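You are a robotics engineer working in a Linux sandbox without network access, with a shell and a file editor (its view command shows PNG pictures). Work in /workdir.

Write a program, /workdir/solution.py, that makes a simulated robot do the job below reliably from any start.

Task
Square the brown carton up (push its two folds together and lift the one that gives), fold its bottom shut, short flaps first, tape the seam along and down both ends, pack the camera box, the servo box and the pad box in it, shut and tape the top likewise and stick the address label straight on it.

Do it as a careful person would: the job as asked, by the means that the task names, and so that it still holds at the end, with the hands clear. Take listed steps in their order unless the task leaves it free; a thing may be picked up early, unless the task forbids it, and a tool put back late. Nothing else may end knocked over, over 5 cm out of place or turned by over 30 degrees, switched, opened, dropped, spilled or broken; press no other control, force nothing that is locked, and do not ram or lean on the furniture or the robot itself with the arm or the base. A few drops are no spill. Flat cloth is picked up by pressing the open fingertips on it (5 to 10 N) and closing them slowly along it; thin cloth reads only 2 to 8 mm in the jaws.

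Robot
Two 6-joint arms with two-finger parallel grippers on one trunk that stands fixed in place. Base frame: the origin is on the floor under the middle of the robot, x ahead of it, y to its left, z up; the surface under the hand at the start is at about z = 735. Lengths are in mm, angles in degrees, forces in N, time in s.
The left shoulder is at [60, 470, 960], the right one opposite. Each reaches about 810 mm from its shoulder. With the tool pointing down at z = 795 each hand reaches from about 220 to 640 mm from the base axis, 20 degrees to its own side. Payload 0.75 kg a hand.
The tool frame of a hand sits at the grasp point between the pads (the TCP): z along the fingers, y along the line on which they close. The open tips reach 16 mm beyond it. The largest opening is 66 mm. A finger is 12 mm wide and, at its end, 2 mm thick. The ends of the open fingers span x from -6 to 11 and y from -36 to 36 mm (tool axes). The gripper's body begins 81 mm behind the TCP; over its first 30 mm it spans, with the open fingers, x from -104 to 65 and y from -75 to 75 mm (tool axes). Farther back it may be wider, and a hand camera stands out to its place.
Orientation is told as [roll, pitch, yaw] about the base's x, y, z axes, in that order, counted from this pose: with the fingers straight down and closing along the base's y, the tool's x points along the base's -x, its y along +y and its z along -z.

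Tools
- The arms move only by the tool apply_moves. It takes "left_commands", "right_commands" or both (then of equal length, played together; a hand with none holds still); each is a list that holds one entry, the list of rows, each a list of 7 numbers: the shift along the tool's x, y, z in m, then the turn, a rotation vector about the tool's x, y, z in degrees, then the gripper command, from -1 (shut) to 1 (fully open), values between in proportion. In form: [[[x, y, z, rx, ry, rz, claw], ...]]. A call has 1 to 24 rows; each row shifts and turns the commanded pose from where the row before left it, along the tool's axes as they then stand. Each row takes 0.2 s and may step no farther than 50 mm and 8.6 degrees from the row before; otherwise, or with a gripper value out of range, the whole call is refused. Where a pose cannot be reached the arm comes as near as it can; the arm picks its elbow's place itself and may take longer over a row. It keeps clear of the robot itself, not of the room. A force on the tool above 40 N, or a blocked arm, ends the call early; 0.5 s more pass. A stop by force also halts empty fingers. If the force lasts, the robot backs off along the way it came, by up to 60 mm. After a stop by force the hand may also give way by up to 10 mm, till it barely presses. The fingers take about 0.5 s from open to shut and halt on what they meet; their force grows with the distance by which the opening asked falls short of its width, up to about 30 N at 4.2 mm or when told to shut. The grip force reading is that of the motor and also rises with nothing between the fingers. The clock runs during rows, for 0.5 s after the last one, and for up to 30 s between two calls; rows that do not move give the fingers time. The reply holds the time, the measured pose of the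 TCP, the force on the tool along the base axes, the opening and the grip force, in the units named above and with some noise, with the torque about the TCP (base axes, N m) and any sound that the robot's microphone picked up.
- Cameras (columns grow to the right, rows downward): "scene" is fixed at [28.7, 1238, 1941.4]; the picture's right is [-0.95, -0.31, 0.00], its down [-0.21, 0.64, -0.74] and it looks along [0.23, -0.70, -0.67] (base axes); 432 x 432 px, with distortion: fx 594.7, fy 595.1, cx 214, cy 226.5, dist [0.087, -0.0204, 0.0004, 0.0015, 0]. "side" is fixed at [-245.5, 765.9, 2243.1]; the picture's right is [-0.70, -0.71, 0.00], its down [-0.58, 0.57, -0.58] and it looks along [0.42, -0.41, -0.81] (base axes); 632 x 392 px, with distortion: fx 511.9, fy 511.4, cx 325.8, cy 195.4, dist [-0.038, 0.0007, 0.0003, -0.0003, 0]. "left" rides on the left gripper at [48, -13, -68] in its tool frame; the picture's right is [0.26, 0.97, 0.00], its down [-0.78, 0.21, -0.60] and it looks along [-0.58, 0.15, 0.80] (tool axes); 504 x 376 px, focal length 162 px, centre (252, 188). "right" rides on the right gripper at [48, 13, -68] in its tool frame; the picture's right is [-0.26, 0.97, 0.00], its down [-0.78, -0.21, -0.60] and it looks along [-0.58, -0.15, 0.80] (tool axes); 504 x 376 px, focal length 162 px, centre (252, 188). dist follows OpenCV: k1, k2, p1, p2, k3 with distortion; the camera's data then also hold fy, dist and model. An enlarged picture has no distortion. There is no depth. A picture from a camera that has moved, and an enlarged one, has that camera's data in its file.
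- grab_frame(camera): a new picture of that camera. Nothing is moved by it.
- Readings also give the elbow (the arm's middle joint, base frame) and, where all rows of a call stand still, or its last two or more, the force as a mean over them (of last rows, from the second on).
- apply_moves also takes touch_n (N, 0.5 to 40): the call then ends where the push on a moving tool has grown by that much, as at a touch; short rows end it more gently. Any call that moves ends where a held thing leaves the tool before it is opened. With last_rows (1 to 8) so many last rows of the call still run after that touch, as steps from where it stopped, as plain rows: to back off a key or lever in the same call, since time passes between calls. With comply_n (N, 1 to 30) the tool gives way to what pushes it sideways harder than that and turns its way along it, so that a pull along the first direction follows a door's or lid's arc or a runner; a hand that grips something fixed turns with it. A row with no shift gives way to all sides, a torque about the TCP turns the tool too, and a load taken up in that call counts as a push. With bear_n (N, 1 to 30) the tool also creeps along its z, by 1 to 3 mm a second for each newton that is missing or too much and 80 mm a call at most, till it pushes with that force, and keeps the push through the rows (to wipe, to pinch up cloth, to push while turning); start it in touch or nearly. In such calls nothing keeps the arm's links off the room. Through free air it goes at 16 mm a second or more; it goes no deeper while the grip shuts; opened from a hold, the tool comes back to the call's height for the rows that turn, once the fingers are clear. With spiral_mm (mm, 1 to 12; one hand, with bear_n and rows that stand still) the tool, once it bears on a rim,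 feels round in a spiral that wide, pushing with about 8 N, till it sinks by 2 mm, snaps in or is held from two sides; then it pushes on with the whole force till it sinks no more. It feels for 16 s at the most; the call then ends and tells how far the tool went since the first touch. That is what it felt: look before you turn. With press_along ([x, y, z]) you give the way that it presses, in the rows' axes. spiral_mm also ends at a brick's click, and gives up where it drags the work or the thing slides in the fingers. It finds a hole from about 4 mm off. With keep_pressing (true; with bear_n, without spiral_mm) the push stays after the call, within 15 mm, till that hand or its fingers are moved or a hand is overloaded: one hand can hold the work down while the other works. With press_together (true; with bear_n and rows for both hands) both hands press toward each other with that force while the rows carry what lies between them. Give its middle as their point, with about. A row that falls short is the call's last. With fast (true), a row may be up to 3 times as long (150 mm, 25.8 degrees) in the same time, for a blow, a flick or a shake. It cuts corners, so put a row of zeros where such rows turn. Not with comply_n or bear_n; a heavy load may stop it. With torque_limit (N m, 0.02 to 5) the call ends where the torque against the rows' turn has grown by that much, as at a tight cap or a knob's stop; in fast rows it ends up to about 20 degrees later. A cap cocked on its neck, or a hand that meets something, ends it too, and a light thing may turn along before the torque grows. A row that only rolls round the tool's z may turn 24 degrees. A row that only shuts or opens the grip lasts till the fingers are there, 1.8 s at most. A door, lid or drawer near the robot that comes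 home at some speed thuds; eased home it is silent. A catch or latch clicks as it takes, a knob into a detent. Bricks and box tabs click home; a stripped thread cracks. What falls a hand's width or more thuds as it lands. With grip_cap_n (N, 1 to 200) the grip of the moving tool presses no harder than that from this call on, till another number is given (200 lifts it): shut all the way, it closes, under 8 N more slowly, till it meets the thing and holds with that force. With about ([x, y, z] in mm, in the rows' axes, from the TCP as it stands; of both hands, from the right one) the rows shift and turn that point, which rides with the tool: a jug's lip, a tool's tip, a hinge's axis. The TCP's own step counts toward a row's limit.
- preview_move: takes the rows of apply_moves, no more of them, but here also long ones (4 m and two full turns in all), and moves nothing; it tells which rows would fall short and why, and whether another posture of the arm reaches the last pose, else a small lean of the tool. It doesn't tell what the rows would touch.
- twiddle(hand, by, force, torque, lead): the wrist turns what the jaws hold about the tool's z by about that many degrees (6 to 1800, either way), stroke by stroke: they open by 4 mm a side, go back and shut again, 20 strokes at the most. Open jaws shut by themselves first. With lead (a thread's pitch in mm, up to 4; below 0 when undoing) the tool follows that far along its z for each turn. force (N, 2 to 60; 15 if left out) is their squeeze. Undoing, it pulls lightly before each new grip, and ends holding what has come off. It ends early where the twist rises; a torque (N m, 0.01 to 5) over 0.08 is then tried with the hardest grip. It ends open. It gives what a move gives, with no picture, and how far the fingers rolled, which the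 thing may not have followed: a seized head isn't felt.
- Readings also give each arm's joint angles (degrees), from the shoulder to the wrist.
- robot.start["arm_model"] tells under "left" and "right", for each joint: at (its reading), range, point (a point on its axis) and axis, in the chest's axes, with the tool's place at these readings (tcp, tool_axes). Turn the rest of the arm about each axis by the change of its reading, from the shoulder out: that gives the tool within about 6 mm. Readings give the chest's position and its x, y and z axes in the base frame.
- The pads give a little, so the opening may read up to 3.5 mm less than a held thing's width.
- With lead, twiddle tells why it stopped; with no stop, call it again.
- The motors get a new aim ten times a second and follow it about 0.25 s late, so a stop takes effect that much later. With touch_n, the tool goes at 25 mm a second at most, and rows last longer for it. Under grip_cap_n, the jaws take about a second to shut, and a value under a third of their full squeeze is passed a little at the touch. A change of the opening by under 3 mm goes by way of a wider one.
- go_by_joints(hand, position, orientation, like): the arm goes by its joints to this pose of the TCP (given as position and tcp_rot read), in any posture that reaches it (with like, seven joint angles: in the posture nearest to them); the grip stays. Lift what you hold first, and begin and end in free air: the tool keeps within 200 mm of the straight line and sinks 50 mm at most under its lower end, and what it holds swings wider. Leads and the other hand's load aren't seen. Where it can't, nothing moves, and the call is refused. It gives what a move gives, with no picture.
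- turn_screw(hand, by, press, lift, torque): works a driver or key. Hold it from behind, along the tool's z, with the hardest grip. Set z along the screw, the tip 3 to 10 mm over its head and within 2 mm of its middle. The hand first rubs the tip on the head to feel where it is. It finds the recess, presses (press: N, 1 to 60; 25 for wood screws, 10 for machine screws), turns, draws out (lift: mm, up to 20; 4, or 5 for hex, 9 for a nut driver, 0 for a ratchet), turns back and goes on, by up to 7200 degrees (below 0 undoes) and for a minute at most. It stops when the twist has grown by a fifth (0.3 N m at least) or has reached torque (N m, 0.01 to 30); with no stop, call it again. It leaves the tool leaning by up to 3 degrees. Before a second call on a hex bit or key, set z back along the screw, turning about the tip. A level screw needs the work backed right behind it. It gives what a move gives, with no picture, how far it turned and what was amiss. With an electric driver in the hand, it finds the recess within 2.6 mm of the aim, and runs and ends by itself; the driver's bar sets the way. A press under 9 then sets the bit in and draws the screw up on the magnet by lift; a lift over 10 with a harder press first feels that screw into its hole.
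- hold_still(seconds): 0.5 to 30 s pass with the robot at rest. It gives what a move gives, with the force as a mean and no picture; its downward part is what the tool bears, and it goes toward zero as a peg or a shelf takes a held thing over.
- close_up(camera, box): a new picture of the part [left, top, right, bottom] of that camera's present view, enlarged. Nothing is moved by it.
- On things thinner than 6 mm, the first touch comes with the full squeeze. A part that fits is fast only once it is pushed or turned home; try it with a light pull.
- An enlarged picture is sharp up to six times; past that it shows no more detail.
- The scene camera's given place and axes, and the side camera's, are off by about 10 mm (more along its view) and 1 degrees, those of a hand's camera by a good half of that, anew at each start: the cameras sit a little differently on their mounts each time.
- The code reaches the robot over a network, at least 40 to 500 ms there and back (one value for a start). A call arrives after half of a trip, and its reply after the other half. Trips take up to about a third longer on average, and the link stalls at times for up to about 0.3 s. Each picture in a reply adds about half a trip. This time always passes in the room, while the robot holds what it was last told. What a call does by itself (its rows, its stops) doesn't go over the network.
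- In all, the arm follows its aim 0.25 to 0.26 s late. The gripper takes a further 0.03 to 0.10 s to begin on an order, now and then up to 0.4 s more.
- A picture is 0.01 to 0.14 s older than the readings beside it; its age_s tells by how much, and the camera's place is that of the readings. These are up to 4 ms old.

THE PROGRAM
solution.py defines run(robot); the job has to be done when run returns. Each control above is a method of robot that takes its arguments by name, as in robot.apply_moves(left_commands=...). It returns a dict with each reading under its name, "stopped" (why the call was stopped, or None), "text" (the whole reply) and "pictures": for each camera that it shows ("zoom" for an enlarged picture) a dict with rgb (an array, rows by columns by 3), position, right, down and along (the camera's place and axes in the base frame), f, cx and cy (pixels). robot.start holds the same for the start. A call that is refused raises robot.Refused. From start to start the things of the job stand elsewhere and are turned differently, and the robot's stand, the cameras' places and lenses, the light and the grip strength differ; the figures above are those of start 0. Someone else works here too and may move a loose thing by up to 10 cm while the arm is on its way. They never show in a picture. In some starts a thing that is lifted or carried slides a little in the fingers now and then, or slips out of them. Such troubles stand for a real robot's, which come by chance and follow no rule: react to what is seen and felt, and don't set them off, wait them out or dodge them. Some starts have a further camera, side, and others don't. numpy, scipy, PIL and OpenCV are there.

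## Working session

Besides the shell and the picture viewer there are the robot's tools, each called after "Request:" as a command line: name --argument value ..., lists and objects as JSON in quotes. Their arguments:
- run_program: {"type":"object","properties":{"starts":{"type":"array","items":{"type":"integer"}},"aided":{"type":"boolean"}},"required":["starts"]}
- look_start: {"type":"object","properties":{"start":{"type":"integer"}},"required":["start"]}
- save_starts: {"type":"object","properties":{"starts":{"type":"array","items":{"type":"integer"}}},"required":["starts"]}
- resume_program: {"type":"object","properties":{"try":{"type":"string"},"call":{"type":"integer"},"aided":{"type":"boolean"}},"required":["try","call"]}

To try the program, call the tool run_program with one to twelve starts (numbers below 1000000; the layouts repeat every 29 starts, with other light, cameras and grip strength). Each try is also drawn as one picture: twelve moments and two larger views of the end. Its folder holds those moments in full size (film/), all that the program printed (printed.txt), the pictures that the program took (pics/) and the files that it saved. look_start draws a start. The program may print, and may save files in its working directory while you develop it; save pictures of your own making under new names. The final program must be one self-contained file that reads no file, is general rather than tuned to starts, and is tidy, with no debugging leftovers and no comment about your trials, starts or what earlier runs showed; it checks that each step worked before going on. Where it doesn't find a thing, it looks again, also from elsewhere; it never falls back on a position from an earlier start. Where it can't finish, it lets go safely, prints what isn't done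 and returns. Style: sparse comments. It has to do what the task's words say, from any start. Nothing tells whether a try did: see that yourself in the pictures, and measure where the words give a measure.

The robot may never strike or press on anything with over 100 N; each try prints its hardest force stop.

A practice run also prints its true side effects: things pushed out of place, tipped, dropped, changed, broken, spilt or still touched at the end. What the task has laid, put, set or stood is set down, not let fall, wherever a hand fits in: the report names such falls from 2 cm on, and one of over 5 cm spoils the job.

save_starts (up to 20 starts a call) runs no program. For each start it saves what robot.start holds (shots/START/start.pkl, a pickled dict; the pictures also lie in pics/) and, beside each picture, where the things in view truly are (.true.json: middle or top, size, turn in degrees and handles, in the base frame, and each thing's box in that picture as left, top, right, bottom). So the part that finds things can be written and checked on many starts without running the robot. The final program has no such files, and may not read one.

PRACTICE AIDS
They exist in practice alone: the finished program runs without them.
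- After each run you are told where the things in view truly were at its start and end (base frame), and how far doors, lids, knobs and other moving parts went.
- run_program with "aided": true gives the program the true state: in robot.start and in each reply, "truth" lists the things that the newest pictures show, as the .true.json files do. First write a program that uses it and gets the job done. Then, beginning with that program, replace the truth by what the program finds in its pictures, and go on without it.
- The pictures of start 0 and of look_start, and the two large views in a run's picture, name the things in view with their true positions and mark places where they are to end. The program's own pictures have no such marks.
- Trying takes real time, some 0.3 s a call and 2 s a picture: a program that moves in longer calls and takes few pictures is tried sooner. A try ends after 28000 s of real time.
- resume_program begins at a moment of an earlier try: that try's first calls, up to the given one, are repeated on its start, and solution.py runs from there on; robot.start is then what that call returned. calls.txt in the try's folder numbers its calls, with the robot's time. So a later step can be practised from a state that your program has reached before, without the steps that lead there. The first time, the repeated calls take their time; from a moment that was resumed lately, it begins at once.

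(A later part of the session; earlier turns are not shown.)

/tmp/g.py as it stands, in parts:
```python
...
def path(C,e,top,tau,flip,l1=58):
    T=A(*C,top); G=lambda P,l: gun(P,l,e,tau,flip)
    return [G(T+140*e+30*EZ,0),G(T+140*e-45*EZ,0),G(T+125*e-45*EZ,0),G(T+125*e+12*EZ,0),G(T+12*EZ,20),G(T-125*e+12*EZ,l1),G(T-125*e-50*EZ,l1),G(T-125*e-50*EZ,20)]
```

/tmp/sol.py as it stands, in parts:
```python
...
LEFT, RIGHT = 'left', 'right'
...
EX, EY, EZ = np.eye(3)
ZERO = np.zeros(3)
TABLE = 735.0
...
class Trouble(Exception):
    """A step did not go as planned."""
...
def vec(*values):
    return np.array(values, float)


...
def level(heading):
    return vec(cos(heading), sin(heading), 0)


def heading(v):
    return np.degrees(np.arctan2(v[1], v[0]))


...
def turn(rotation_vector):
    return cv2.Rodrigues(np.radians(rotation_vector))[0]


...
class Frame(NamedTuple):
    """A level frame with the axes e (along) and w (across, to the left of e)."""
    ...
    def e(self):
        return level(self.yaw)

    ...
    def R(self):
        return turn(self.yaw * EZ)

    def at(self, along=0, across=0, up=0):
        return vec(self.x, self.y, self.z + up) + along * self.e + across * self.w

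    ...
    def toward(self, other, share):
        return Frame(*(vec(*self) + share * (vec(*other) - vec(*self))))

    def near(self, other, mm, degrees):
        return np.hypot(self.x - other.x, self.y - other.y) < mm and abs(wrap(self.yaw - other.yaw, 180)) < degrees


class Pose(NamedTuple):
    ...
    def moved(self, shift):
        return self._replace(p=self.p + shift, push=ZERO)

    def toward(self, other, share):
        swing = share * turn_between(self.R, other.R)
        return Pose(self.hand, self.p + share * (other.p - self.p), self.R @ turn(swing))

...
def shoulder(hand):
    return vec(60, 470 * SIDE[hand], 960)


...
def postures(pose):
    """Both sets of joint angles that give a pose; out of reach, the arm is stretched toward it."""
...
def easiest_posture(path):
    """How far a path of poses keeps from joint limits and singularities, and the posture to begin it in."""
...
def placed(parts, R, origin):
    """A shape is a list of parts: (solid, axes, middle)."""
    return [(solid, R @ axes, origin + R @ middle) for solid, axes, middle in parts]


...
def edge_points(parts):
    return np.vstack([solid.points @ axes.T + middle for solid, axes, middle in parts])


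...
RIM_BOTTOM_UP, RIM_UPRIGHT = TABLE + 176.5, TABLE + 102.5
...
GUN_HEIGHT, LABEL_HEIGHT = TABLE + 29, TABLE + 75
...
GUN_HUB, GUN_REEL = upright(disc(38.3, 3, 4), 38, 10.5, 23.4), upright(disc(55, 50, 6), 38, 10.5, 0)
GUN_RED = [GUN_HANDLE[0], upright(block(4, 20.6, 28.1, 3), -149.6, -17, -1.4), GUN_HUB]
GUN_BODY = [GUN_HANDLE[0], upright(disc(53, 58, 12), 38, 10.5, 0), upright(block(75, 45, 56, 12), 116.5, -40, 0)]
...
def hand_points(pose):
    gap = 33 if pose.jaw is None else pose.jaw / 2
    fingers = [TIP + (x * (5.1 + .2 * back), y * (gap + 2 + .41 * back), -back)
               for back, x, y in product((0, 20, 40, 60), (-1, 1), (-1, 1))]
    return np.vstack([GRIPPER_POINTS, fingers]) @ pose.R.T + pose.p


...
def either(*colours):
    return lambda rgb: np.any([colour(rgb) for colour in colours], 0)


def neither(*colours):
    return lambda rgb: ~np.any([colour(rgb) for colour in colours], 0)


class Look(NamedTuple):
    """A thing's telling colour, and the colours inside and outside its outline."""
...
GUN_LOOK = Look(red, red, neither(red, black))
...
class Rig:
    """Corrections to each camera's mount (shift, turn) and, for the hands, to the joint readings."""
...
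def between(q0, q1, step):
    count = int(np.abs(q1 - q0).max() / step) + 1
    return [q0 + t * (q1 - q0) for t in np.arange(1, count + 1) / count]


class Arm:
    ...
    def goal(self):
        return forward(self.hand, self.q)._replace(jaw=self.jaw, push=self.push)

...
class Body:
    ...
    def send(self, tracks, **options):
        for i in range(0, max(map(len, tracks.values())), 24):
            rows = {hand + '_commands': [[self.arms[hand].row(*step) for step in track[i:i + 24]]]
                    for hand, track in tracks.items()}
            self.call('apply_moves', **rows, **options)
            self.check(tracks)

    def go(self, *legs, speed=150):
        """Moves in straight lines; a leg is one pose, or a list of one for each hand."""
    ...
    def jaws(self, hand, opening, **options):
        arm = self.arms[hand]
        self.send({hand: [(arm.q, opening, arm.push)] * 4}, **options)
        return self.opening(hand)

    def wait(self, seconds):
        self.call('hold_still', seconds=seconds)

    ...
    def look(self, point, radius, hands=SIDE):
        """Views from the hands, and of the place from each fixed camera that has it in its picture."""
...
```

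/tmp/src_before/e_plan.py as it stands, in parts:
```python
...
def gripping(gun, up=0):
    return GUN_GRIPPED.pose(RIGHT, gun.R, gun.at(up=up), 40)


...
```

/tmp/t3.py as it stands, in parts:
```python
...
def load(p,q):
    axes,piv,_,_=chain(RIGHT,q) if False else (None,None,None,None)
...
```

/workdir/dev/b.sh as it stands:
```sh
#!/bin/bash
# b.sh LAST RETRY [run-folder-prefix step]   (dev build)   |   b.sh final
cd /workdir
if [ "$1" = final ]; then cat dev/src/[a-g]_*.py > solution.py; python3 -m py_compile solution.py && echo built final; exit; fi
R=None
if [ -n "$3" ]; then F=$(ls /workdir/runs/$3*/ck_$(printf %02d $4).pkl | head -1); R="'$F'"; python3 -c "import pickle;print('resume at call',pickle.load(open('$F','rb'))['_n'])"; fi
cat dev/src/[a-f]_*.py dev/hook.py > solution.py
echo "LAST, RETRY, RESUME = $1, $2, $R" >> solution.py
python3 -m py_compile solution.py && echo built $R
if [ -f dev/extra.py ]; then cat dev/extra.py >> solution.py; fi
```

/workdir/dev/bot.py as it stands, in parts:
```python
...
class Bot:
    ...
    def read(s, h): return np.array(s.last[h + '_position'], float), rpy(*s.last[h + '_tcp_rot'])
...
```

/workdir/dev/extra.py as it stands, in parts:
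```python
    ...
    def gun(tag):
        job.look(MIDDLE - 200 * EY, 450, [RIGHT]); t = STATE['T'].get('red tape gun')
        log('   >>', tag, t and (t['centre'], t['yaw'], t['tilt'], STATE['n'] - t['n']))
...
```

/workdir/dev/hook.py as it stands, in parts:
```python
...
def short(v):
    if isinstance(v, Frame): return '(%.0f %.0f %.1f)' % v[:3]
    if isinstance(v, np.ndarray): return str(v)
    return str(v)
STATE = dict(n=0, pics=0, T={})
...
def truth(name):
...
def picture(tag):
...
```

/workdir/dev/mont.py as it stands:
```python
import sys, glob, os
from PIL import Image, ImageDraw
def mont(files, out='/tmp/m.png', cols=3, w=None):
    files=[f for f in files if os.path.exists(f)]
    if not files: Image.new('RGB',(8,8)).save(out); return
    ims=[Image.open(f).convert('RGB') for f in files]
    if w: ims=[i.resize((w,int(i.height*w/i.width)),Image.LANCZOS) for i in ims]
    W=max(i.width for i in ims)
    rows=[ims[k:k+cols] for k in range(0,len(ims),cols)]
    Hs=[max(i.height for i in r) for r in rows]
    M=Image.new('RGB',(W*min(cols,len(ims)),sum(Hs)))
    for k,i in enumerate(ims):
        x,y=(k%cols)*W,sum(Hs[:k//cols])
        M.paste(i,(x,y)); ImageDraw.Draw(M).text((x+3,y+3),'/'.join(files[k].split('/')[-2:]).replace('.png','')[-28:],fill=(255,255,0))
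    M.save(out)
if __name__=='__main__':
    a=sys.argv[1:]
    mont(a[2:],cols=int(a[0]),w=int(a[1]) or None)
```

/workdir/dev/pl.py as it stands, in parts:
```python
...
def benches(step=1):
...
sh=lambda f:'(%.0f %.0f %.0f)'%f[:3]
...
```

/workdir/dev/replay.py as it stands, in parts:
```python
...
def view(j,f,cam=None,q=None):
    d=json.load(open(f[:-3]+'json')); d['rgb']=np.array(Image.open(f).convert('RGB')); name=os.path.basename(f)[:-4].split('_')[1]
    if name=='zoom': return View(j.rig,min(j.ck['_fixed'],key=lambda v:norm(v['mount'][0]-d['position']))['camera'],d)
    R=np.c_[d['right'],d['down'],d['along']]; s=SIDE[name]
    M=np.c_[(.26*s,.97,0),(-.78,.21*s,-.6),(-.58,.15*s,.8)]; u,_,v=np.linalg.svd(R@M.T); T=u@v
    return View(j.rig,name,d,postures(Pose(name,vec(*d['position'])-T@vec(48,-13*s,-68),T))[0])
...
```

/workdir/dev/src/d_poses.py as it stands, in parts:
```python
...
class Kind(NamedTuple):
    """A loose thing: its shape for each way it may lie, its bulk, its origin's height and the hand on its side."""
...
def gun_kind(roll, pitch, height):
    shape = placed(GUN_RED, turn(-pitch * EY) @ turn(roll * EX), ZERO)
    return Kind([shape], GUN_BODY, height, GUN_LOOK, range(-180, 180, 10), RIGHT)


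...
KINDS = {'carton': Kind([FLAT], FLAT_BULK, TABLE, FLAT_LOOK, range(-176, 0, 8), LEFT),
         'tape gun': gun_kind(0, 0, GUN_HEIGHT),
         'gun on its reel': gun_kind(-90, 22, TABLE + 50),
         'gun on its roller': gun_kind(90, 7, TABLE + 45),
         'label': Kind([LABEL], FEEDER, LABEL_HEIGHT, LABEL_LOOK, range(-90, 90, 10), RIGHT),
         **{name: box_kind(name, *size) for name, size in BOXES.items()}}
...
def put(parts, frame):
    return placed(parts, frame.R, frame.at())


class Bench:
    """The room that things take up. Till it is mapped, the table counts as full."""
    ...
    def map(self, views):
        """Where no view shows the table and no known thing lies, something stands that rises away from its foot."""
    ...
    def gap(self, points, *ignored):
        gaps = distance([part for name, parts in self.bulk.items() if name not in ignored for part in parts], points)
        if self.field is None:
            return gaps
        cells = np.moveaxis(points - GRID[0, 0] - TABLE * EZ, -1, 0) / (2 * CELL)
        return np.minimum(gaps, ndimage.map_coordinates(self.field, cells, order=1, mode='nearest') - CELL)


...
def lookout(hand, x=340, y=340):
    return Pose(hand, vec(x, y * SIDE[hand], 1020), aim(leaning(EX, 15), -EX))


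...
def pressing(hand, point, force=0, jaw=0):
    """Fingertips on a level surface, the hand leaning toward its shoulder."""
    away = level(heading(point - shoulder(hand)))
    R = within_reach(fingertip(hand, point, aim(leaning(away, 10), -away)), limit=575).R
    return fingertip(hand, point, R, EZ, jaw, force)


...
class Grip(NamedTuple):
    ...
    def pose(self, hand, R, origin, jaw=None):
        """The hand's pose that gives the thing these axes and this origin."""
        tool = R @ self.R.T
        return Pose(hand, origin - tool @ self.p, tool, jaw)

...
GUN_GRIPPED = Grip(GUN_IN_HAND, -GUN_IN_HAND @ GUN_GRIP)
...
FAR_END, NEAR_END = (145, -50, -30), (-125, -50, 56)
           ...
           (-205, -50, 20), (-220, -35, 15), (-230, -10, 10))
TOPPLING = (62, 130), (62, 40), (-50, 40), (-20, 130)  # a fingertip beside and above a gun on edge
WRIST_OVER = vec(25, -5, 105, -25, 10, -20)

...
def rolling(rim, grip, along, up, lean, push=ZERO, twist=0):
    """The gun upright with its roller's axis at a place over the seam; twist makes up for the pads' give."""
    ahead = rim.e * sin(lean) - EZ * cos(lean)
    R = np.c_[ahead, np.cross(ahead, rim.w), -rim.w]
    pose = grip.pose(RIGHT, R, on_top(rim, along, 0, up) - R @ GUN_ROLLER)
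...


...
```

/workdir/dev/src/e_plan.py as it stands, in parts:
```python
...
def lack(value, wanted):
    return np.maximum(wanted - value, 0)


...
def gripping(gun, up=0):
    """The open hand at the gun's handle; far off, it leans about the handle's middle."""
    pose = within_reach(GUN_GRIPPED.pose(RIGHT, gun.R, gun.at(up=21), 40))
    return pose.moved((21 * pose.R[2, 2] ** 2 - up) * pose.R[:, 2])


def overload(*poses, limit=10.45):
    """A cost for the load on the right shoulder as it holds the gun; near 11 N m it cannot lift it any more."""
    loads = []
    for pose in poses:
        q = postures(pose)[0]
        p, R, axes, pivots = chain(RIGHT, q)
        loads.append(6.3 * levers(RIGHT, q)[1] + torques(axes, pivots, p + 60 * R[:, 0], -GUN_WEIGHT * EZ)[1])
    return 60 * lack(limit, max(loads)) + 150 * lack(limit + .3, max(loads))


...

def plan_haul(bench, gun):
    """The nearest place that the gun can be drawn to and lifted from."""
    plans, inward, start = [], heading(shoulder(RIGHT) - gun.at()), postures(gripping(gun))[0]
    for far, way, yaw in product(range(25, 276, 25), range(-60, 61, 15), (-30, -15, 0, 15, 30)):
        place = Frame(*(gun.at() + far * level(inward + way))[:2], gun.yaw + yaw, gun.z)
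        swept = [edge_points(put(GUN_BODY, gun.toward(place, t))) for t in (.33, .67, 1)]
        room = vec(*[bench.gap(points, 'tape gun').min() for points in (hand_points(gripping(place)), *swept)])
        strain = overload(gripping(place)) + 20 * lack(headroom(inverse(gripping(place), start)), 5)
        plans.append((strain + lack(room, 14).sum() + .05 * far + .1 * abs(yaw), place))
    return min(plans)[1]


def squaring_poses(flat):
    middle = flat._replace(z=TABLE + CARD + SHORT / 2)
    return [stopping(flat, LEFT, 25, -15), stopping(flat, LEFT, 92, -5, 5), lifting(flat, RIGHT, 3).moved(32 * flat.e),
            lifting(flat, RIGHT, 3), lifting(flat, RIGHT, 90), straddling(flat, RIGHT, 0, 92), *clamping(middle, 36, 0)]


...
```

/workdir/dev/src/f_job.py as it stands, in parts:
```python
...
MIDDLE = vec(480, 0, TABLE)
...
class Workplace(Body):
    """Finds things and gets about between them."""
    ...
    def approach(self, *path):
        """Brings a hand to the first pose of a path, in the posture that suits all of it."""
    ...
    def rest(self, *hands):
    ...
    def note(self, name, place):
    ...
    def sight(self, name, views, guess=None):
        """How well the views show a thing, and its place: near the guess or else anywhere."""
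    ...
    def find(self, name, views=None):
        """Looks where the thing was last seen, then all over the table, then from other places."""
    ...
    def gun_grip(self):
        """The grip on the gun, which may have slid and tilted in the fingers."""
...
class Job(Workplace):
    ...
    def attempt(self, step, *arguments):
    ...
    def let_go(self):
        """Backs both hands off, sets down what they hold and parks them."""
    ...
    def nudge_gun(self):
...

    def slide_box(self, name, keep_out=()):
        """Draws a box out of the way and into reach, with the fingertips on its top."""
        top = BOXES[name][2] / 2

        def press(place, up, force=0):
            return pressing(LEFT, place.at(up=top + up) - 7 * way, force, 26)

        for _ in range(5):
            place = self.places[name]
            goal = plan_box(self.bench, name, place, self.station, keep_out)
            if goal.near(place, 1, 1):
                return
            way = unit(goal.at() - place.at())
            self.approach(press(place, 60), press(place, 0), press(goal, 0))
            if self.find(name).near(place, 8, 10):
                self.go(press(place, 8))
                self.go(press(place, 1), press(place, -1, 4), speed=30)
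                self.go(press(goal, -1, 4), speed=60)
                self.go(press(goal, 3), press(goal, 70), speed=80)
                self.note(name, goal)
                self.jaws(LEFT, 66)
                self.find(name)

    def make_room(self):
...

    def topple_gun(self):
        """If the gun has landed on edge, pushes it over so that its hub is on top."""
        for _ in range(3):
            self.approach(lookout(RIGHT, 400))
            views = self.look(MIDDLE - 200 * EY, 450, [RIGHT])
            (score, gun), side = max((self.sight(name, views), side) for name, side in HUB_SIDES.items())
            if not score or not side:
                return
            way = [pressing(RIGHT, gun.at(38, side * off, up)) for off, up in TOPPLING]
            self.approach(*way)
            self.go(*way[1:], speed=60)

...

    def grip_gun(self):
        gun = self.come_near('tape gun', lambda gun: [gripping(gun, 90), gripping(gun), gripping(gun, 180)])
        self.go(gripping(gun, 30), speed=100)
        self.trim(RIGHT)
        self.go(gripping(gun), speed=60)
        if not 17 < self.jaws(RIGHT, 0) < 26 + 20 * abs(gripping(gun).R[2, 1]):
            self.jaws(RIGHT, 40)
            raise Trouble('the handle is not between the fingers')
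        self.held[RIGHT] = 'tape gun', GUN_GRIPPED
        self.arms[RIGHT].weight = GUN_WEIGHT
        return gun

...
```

```bash
cd /workdir; P=runs/112_start; python3 dev/mont.py 6 320 ${P}23/pics/{147_right,148_zoom,149_zoom}.png ${P}3/pics/{129_right,130_zoom,131_zoom}.png ${P}12/pics/{123_right,125_zoom,126_zoom}.png ${P}19/pics/{124_right,125_zoom,126_zoom}.png; sed -n 190,305p dev/src/b_vision.py; grep -h -m1 'fit.*\[.*\[.*\[' runs/112_start23/log.txt | head -3
```

```text
FIXED_ERRORS = [12, 12, 12, 1, 1, 1]
ARM_ERRORS = [5, 5, 5, .6, .6, .6, .8, .6, .5, 3, 1.5, 3]
PICTURE_ERRORS = [.7, .7, .7, .1, .1, .1]
CELL = 5
GRID = np.stack(np.meshgrid(np.arange(150, 950, CELL), np.arange(-700, 750, CELL), [0.0], indexing='ij'), -1)[:, :, 0]


class Rig:
    """Corrections to each camera's mount (shift, turn) and, for the hands, to the joint readings."""

    def __init__(self, cameras):
        self.slots, self.spread = {}, []
        for camera in cameras:
            errors = ARM_ERRORS if camera in SIDE else FIXED_ERRORS
            self.slots[camera] = slice(len(self.spread), len(self.spread) + len(errors))
            self.spread = self.spread + errors
        self.values = np.zeros(len(self.spread))

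    def __getitem__(self, camera):
        return self.values[self.slots[camera]]


class View:
    """A picture and the corrected place of its camera."""

    def __init__(self, rig, camera, picture, joints=None):
        self.rig, self.camera, self.joints = rig, camera, joints
        self.rgb = picture['rgb'].astype('f4')
        self.size = vec(*self.rgb.shape[1::-1])
        self.focal, self.centre = float(picture['f']), vec(picture['cx'], picture['cy']) - .5
        u, _, v = np.linalg.svd(np.c_[picture['right'], picture['down'], picture['along']])
        p, R = (ZERO, np.eye(3)) if joints is None else chain(camera, joints)[:2]
        self.mount = R.T @ (vec(*picture['position']) - p), R.T @ u @ v
        self.place(np.zeros(6))

    def place(self, slack):
        errors, self.slack = self.rig[self.camera], slack
        self.carrier = (ZERO, np.eye(3)) if self.joints is None else chain(self.camera, self.joints + errors[6:])
        p, R = self.carrier[:2]
        self.position = p + R @ (self.mount[0] + errors[:3]) + slack[:3]
        self.R = turn(slack[3:]) @ R @ turn(errors[3:6]) @ self.mount[1]

    def jacobian(self):
        """How the camera shifts and turns with the rig's values."""
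        J = np.zeros((6, len(self.rig.values)))
        own = J[:, self.rig.slots[self.camera]]
        own[:3, :3] = own[3:, 3:6] = self.carrier[1]
        if self.joints is not None:
            axes, pivots = self.carrier[2:]
            own[:, 6:] = np.c_[np.radians(np.cross(axes, self.position - pivots)), axes].T
        return J

    def project(self, points):
        d = (points - self.position) @ self.R
        return d[..., :2] / np.maximum(d[..., 2:], 1) * self.focal + self.centre, d[..., 2]

    def sample(self, pixels):
        flat = pixels.reshape(-1, pixels.shape[-2], 2).astype('f4')
        rgb = cv2.remap(self.rgb, flat[..., 0], flat[..., 1], cv2.INTER_LINEAR, borderValue=0)
        return rgb.reshape(*pixels.shape[:-1], 3)

    def colours(self, points):
        return self.sample(self.project(points)[0])

    def outline(self, parts):
        """The indices of the edge points on the silhouette, their pixels, outward normals and depths."""
        points = edge_points(parts)
        pixels, depth = self.project(points)
        along = self.project(points + np.vstack([solid.tangents @ axes.T for solid, axes, _ in parts]))[0] - pixels
        seen = np.flatnonzero((depth > 25) & (pixels > 2).all(1) & (pixels < self.size - 3).all(1))
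        normals = along[seen, ::-1] * vec(1, -1) / np.maximum(norm(along[seen], axis=1, keepdims=True), 1e-9)
        probes = pixels[seen] + vec(.2, 3, -.2, -3)[:, None, None] * normals
        covered = np.zeros(probes.shape[:2], bool)
        for solid, axes, middle in parts:
            corners, z = self.project(np.vstack([solid.corners, solid.points]) @ axes.T + middle)
            corners = corners[z > 15] if z.min() < 15 else corners[:len(solid.corners)]
            if len(corners) > 2:
                hull = corners[cv2.convexHull(corners.astype('f4'), returnPoints=False)[:, 0]]
                inward = (np.roll(hull, -1, 0) - hull)[:, ::-1] * vec(-1, 1)
                covered |= (probes @ inward.T >= (hull * inward).sum(1)).all(-1)
        ahead, behind = covered[:2].any(0), covered[2:].any(0)
        normals[ahead] *= -1
        on = ahead != behind
        return seen[on], pixels[seen[on]], normals[on], depth[seen[on]]

    def match(self, parts, look, reach):
        """The silhouette points that have a fitting colour edge within reach, its pixels and its normals."""
        index, pixels, normals, depth = self.outline(parts)
        self.expected = len(index)
        if not len(index):
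            return index, pixels, normals
        reach = (reach * self.focal / depth)[:, None]
        step = np.maximum(reach / 14, .7)
        rgb = self.sample(pixels[:, None] + (np.arange(-17, 18) * step)[..., None] * normals[:, None])
        away = np.abs(np.arange(-14, 15)) * step / (reach + 1)
        score = norm(rgb[:, 2:-4] - rgb[:, 4:-2], axis=2) * (1 - .4 * away) * (away < 1)
        score *= look.inside(rgb[:, :-6]) & look.outside(rgb[:, 6:])
        rows, best = np.arange(len(index)), score.argmax(1)
        ramp = rgb[rows[:, None], best[:, None] + np.arange(7)] - rgb[rows, best + 6][:, None]
        share = np.clip((ramp * ramp[:, :1]).sum(2) / np.maximum((ramp[:, :1] ** 2).sum(2), 1), 0, 1)
        edge = pixels + (best - 17.5 + share.sum(1))[:, None] * step * normals
        found = score[rows, best] > 8
        return index[found], edge[found], normals[found]


def fit(views, shape, look, guess, spread, reaches=(16, 8, 4, 2.5), rig=None):
    """Fits the parameters of a shape, and the rig if given, to the edges in the views.

    Returns them with the share of the outline that each view confirms."""
    guess, x, count = vec(*guess), vec(*guess), len(guess)
    shared = count + (len(rig.values) if rig else 0)
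    prior = np.r_[spread, rig.spread if rig else [], PICTURE_ERRORS * len(views)] ** -2.0
    for view in views:
        view.place(np.zeros(6))
    for reach in reaches:
        matches = [view.match(shape(x), look, reach) for view in views]
     fit [397.3 225.4 -80.1] [96 80 56 55 86 84 69 38 44 54 82 67 72 27 65 48 98 86 92 70 48 65 68 59 69 58 59 63 96 84 57 51] [ 2.5 -2.7 -3.2 -0.1  0.5 -0.  -0.9  0.2 -0.   0.7  0.4  1.1  4.3  1.8 -3.1  0.2 -0.5 -0.1 -0.4 -0.4  0.5  2.3 -1.8 -3.2 -2.4 23.9  9.  -0.5 -0.8  0.1  5.4 29.7 23.  -0.8  0.3 -0.2]
```

View /tmp/m.png

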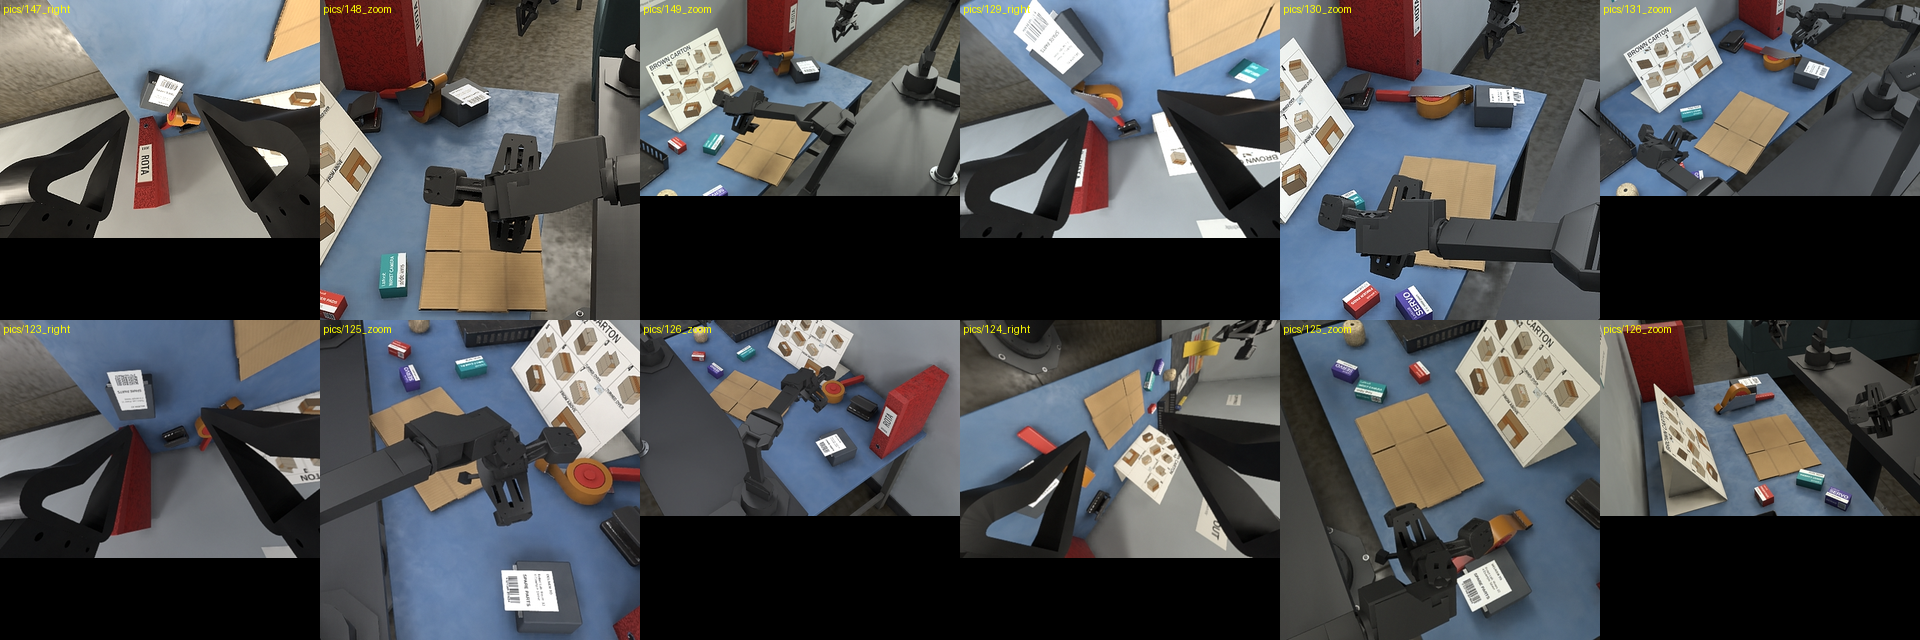

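```bash
cd /workdir; cat > /tmp/fg.py <<'EOF'
import sys; sys.path.insert(0,'/workdir/dev')
from replay import *
from multiprocessing import Pool
def job112(run):
    cams=['left','right']+[c for c in ('scene','side') if os.path.exists(run+'/pics/000_%s.json'%c)]
    j=Job.__new__(Job); j.bench=Bench(); del j.bench.bulk['unknown']; j.places={}
    log=open(run+'/log.txt').read(); vals=vec(*map(float,re.findall(r'fit .*\] \[(.*)\]\n',[l for l in log.splitlines(True) if l.count('[')==3 and 'fit' in l][-1])[0].split()))
    cams=['left','right','scene','side'][:2+(len(vals)-24)//6]
    j.rig=Rig(cams); j.rig.values=vals
    j.ck={'_fixed':[dict(camera=c,mount=[vec(*json.load(open(glob.glob('/workdir/runs/%s/pics/*_%s.json'%(os.path.basename(run),c))[0]))['position'])]) for c in cams[2:]]} if glob.glob(run+'/pics/*_scene.json') else None
    for n,p in re.findall(r'(?:find|calibrated) ?(label|\w+ box|) \((.*?)\)',log):
        n=n or 'carton'; j.note(n,Frame(*map(float,p.split()),KINDS[n].z))
    return j
def views_of(j,run,fs):
    if not j.ck:
        pos=[json.load(open(f[:-3]+'json'))['position'] for f in fs if 'zoom' in f]
        j.ck={'_fixed':[dict(camera=c,mount=[vec(*p)]) for c,p in zip(('scene','side'),pos)]}
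    return [view(j,f) for f in fs]
CASES=[(23,(708,-343,148,'reel'),8),(3,(630,-413,-167,'down'),8),(12,(731,-175,167,'up'),4),(19,(500,-348,8,'roller'),1)]
def sets(s,n):
    run='/workdir/runs/112_start%d'%s; fs=sorted(glob.glob(run+'/pics/*.png'))[-3*n:]
    return run,[fs[i:i+3] for i in range(0,len(fs),3)]
def one(a):
    s,T,fs,run=a; j=job112(run); V=views_of(j,run,fs); t=time.time()
    out=[(n,)+j.sight(n,V) for n in LIES]
    return '%d %s %s: '%(s,T,os.path.basename(fs[0]))+'  '.join('%s %.2f %s'%(n[4:],sc,sh(p)) for n,sc,p in sorted(out,key=lambda o:-o[1]) if p)+' %.1fs'%(time.time()-t)
if __name__=='__main__':
    jobs=[(s,T,fs,sets(s,n)[0]) for s,T,n in CASES for fs in sets(s,n)[1]]
    with Pool(4) as p:
        for r in p.imap(one,jobs): print(r,flush=True)
EOF
cat > /tmp/ed.py <<'EOF'
import sys,re; sys.path.insert(0,'dev'); from sub import sub
sub('d', """def gun_kind(roll, pitch, height):
    shape = placed(GUN_RED, turn(-pitch * EY) @ turn(roll * EX), ZERO)
    return Kind([shape], GUN_BODY, height, GUN_LOOK, range(-180, 180, 10), RIGHT)
""", """def fallen_kind(roll, pitch, height):
    shape = placed([*GUN_RED[:2], GUN_REEL], turn(-pitch * EY) @ turn(roll * EX), ZERO)
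    return Kind([shape], shape, TABLE + height, FALLEN_LOOK, range(-180, 180, 12), RIGHT)
""")
sub('d', """         'tape gun': gun_kind(0, 0, GUN_HEIGHT),
         'gun on its reel': gun_kind(-90, 22, TABLE + 50),
         'gun on its roller': gun_kind(90, 7, TABLE + 45),
""", """         'tape gun': Kind([GUN_RED], GUN_BODY, GUN_HEIGHT, GUN_LOOK, range(-180, 180, 10), RIGHT),
         **{name: fallen_kind(*lie) for name, lie in LIES.items()},
""")
sub('d', """FLAT = placed(lying_carton""", """# How a fallen gun may lie: its roll, its pitch and the height of its origin.
LIES = {'gun on its plate': (0, 0, 29), 'gun on its hub': (180, 0, 27),
        'gun on its reel': (-90, 22, 50), 'gun on its roller': (90, 7, 45)}
FLAT = placed(lying_carton""")
sub('d', """HUB_SIDES = {'tape gun': 0, 'gun on its reel': 1, 'gun on its roller': -1}
""", "")
sub('b', """HELD_GUN = [""", """FALLEN_LOOK = Look(red, either(rosy, brown), neither(rosy, brown))
HELD_GUN = [""")
EOF
python3 /tmp/ed.py; nproc; OMP_NUM_THREADS=1 timeout 300 python3 /tmp/fg.py
```

```text
2
23 (708, -343, 148, 'reel') 147_right.png: on its reel 0.73 (713 -340 148) 12.8s
23 (708, -343, 148, 'reel') 150_right.png:  11.5s
23 (708, -343, 148, 'reel') 155_right.png:  12.7s
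23 (708, -343, 148, 'reel') 159_right.png:  9.8s
23 (708, -343, 148, 'reel') 164_right.png:  10.9s
23 (708, -343, 148, 'reel') 168_right.png:  12.5s
23 (708, -343, 148, 'reel') 172_right.png:  10.9s
23 (708, -343, 148, 'reel') 180_right.png:  12.5s
3 (630, -413, -167, 'down') 129_right.png: on its hub 0.77 (631 -419 -166) 13.3s
3 (630, -413, -167, 'down') 132_right.png: on its hub 0.77 (630 -419 -165) 8.9s
3 (630, -413, -167, 'down') 137_right.png: on its hub 0.68 (631 -420 -165) 12.3s
3 (630, -413, -167, 'down') 141_right.png: on its hub 0.59 (630 -427 -164) 14.2s
3 (630, -413, -167, 'down') 146_right.png: on its hub 0.63 (630 -420 -163) 13.0s
3 (630, -413, -167, 'down') 150_right.png: on its hub 0.65 (629 -420 -164) 8.5s
3 (630, -413, -167, 'down') 155_right.png: on its hub 0.66 (628 -419 -167) 9.9s
3 (630, -413, -167, 'down') 162_right.png: on its hub 0.47 (628 -421 -164) 14.2s
12 (731, -175, 167, 'up') 123_right.png: on its plate 1.52 (738 -183 165)  on its hub 0.67 (738 -187 -169) 10.3s
12 (731, -175, 167, 'up') 127_right.png: on its plate 1.44 (736 -184 165)  on its hub 0.85 (737 -192 -177) 9.6s
12 (731, -175, 167, 'up') 133_right.png: on its plate 1.36 (737 -185 165)  on its hub 0.51 (736 -194 -177) 11.7s
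12 (731, -175, 167, 'up') 142_right.png: on its plate 1.89 (738 -182 166)  on its hub 1.19 (739 -191 -177) 8.0s
19 (500, -348, 8, 'roller') 124_right.png: on its roller 0.64 (502 -350 9) 7.2s
```

```bash
cd /workdir; cat > /tmp/t.py <<'EOF'
import sys; sys.path.insert(0,'/workdir/dev')
from pl import *
def ph(bench, gun, yaws):
    plans, inward, start = [], heading(shoulder(RIGHT) - gun.at()), postures(gripping(gun))[0]
    for far, way, yaw in product(range(50, 376, 25), range(-48, 49, 12), yaws):
        place = Frame(*(gun.at() + far * level(inward + way))[:2], gun.yaw + yaw, gun.z)
        swept = [edge_points(put(GUN_BODY, gun.toward(place, t))) for t in (.33, .67, 1)]
        room = vec(*[bench.gap(points, 'tape gun').min() for points in (hand_points(gripping(place)), *swept)])
        plans.append((overload(gripping(place)) + lack(room, 14).sum() + .05 * far + .1 * abs(yaw), place, room.min(), load(gripping(place))))
    return min(plans)[1:]
for s,B,P in benches(17):
    if s%2: continue
    o='%2d'%s
    for f in (650,-330,115),(731,-175,167),(745,-272,148):
        f=Frame(*f,GUN_HEIGHT)
        o+=' | %3.0f:'%B.gap(edge_points(put(GUN_BODY,f)),'tape gun').min()
        for yaws in (0,),(-45,-20,0,20,45):
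            h,g,l=ph(B,f,yaws); o+=' %s %3.0f %.1f'%(sh(h),g,l)
    print(o,flush=True)
EOF
timeout 200 python3 /tmp/t.py
```

```text
 0 |  39: (527 -245 115)  21 10.7 (527 -307 135)  23 10.4 |  -5: (502 -276 167)  30 10.3 (502 -276 167)  30 10.3 |  10: (473 -234 148)  11 10.0 (473 -234 168)  21 10.1
 2 |  21: (527 -245 115)  14 10.7 (527 -245 115)  14 10.7 |  11: (502 -276 167)  18 10.3 (502 -276 167)  18 10.3 |  -5: (496 -290 148)  -5 10.0 (473 -234 193)   4 10.1
 4 | -23: (275 -339 115) -35 5.4 (309 -411 135) -34 5.7 |  29: (462 -231 167)  -1 9.9 (462 -231 167)  -1 9.9 |   5: (439 -161 148)  -3 10.3 (392 -144 128)  -1 9.6
 6 | -19: (285 -417 115) -34 5.1 (285 -417 115) -34 5.1 |  34: (486 -226 167)  -1 10.4 (486 -226 167)  -1 10.4 |  -5: (392 -144 148)  -1 9.8 (439 -161 128)  -2 10.1
 8 |  14: (506 -230 115)  -3 10.4 (506 -230 115)  -3 10.4 |  -5: (456 -296 167)  10 9.3 (456 -296 167)  10 9.3 |  -5: (496 -290 148)   5 10.0 (421 -295 168)  14 8.6
10 |  -5: (465 -202 115)  -1 10.0 (560 -373 70)  -5 10.2 |  14: (406 -173 167)  -2 9.7 (456 -174 212)  -1 10.4 |  -5: (525 -390 148) -34 10.0 (522 -241 103)   8 10.5
12 |  10: (527 -307 115)  17 10.3 (527 -307 115)  17 10.3 |  -5: (502 -276 167)  16 10.3 (502 -276 167)  16 10.3 |  -5: (446 -294 148)  -5 9.1 (497 -238 193)   0 10.5
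14 |  32: (512 -272 115)  12 10.2 (535 -282 95)  16 10.4 |  -5: (462 -231 167)  -1 9.9 (502 -276 147)   7 10.2 |  -5: (497 -238 148)  -5 10.4 (497 -238 168)  -5 10.5
16 |  -5: (537 -384 115)  15 10.2 (537 -384 115)  15 10.2 |  -5: (388 -326 167)  12 7.8 (388 -326 167)  12 7.8 |  -5: (446 -294 148)  11 9.1 (529 -334 168)  16 10.4
18 |  -5: (485 -216 115)  -1 10.2 (506 -230 95)   5 10.2 |  19: (364 -251 167)  -5 8.1 (486 -226 212)  12 10.3 |  -5: (521 -288 148)  -5 10.5 (521 -288 128)   4 10.4
```

```bash
cd /workdir; cat > /tmp/ed.py <<'EOF'
import sys,re; sys.path.insert(0,'dev'); from sub import sub
s=open('dev/src/f_job.py').read()
a=s.index("    def topple_gun(self):"); b=s.index("    def grip_gun(self):")
s=s[:a]+'''    def sight_fallen_gun(self):
        """How and where the gun lies."""
        self.rest(RIGHT)
        views = self.look(MIDDLE + vec(100, -270, 0), 330, [RIGHT])
        for x, y in (400, 340), (500, 200), (520, 400):
            self.approach(lookout(RIGHT, x, y))
            views.append(self.view(RIGHT))
        (score, gun), lie = max((self.sight(lie, views), lie) for lie in LIES)
        if not score:
            raise Trouble('the fallen tape gun is nowhere to be seen')
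        return lie, gun

    def lay_gun_flat(self):
        """Finds the fallen gun and, if it stands on edge, pushes it over so that its hub is on top."""
        for _ in range(3):
            lie, gun = self.sight_fallen_gun()
            if lie == 'gun on its plate':
                return self.note('tape gun', gun)
            if lie == 'gun on its hub':
                break
            hub_side = -np.sign(LIES[lie][0])
            way = [pressing(RIGHT, gun._replace(z=TABLE).at(38, hub_side * off, up)) for off, up in TOPPLING]
            self.approach(*way)
            self.go(*way[1:], speed=60)
        raise Trouble('the tape gun has fallen the wrong way up')

    def fetch_gun(self):
        """Draws the gun over the table if it lies too far off to be lifted."""
        def press(place, up, force=0):
            return pressing(RIGHT, place.at(38, 10.5, 26 + up), force, 26)

        if 'tape gun' not in self.places:
            self.lay_gun_flat()
        for _ in range(4):
            gun = self.places['tape gun']
            if overload(gripping(gun)) < 25 or gun.near(self.gun_rest, 45, 30):
                return
            self.slide('tape gun', plan_haul(self.bench, gun), press, 12)

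'''+s[b:]
open('dev/src/f_job.py','w').write(s)
sub('f', "< 26 + 20 * abs(gripping(gun).R[2, 1]):", "< 26:")
sub('f', """    def slide_box(self, name, keep_out=()):""", """    def slide(self, name, goal, press, force):
        \"\"\"Draws a thing to a goal; press gives the fingertips' pose over a place.\"\"\"
        place = self.places[name]
        self.approach(press(place, 60), press(place, 0), press(goal, 0))
        if self.find(name).near(place, 8, 10):
            self.go(press(place, 8))
            self.go(press(place, 1), press(place, -1, force), speed=30)
            self.go(press(goal, -1, force), speed=60)
            self.go(press(goal, 3), press(goal, 70), speed=80)
            self.note(name, goal)
            self.jaws(KINDS[name].hand, 66)
            self.find(name)

    def slide_box(self, name, keep_out=()):""")
sub('f', """            self.approach(press(place, 60), press(place, 0), press(goal, 0))
            if self.find(name).near(place, 8, 10):
                self.go(press(place, 8))
                self.go(press(place, 1), press(place, -1, 4), speed=30)
                self.go(press(goal, -1, 4), speed=60)
                self.go(press(goal, 3), press(goal, 70), speed=80)
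                self.note(name, goal)
                self.jaws(LEFT, 66)
                self.find(name)
""", """            self.slide(name, goal, press, 4)
""")
sub('d', """TOPPLING = (62, 130), (62, 40), (-50, 40), (-20, 130)  # a fingertip beside and above a gun on edge
""", """TOPPLING = (58, 170), (58, 92), (-45, 92), (-10, 170)  # a fingertip's way across a gun on edge, and its height
""")
s=open('dev/src/e_plan.py').read()
a=s.index('    """The open hand at the gun'); b=s.index("\n\ndef overload")
s=s[:a]+"    return GUN_GRIPPED.pose(RIGHT, gun.R, gun.at(up=up), 40)\n"+s[b:]
a=s.index("def plan_haul("); b=s.index("def squaring_poses(")
s=s[:a]+'''def plan_haul(bench, gun):
    """The nearest place that the gun can be drawn to and lifted from."""
    plans, inward = [], heading(shoulder(RIGHT) - gun.at())
    for far, way in product(range(40, 341, 20), range(-48, 49, 8)):
        place = Frame(*(gun.at() + far * level(inward + way))[:2], gun.yaw, gun.z)
        swept = [edge_points(put(GUN_BODY, gun.toward(place, t))) for t in (.25, .5, .75, 1)]
        room = vec(*[bench.gap(points, 'tape gun').min() for points in (hand_points(gripping(place)), *swept)])
        plans.append((overload(gripping(place), limit=10.3) + lack(room, 12).sum() + .05 * far, place))
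    return min(plans)[1]


'''+s[b:]
open('dev/src/e_plan.py','w').write(s)
EOF
python3 /tmp/ed.py; awk 'length>120' dev/src/*.py
cat > dev/extra.py <<'EOF'
_sight = Workplace.sight
def sight(self, name, views, guess=None):
    o = _sight(self, name, views, guess)
    if 'gun' in name and not guess: log('   sight', name, '%.2f' % o[0], short(o[1]), truth('tape gun')); picture('sight ' + name)
    return o
Workplace.sight = sight
_ph = plan_haul
def plan_haul(*a):
    o = _ph(*a); log('   plan_haul', short(a[1]), short(o)); return o
def run(robot):
    job = Job(robot); job.attempt(job.survey); job.attempt(job.nudge_gun); log('===== 17 gun test')
    job.carton = job.station._replace(z=RIM_UPRIGHT)
    stations = (170, 70, 0), FAR_END, (125, 12, 0), (0, 12, 12), (-125, 12, 58), NEAR_END
    _, ready = easiest_posture([rolling(job.carton, GUN_GRIPPED, *at) for at in stations])
    rng = np.random.default_rng(int(abs(job.gun_home.x) * 100))
    def gun(tag):
        job.look(MIDDLE - 200 * EY, 450, []); t = STATE['T'].get('red tape gun')
        log('   >>', tag, t and (t['centre'], t['yaw'], t['tilt'], STATE['n'] - t['n']))
    try:
        for k in range(4):
            try:
                job.grip_gun()
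                job.go(job.arms[RIGHT].goal.moved(180 * EZ))
                track = between(job.arms[RIGHT].q, WRIST_OVER, 10) + between(WRIST_OVER, ready, 7)
                cut = len(track) - int(rng.integers(2, 7)) if k % 2 == 0 else int(rng.integers(0, len(track)))
                job.send({RIGHT: [(q, 40 if cut <= i < cut + 3 else 0, ZERO) for i, q in enumerate(track + [ready] * 4)]})
                log('===== drop', k, cut, len(track)); job.wait(1)
                job.gun_grip()
            except Trouble as e: log('   TROUBLE', e); job.let_go()
            gun('fallen')
            job.fetch_gun(); gun('fetched')
            if k % 2: job.nudge_gun(); gun('back')
    except Trouble as e:
        log('TROUBLE', e, [f'{f.name}:{f.lineno}' for f in traceback.extract_tb(e.__traceback__)][1:5]); job.let_go(); gun('lost')
EOF
dev/b.sh 18 1
```

```text
built None
```

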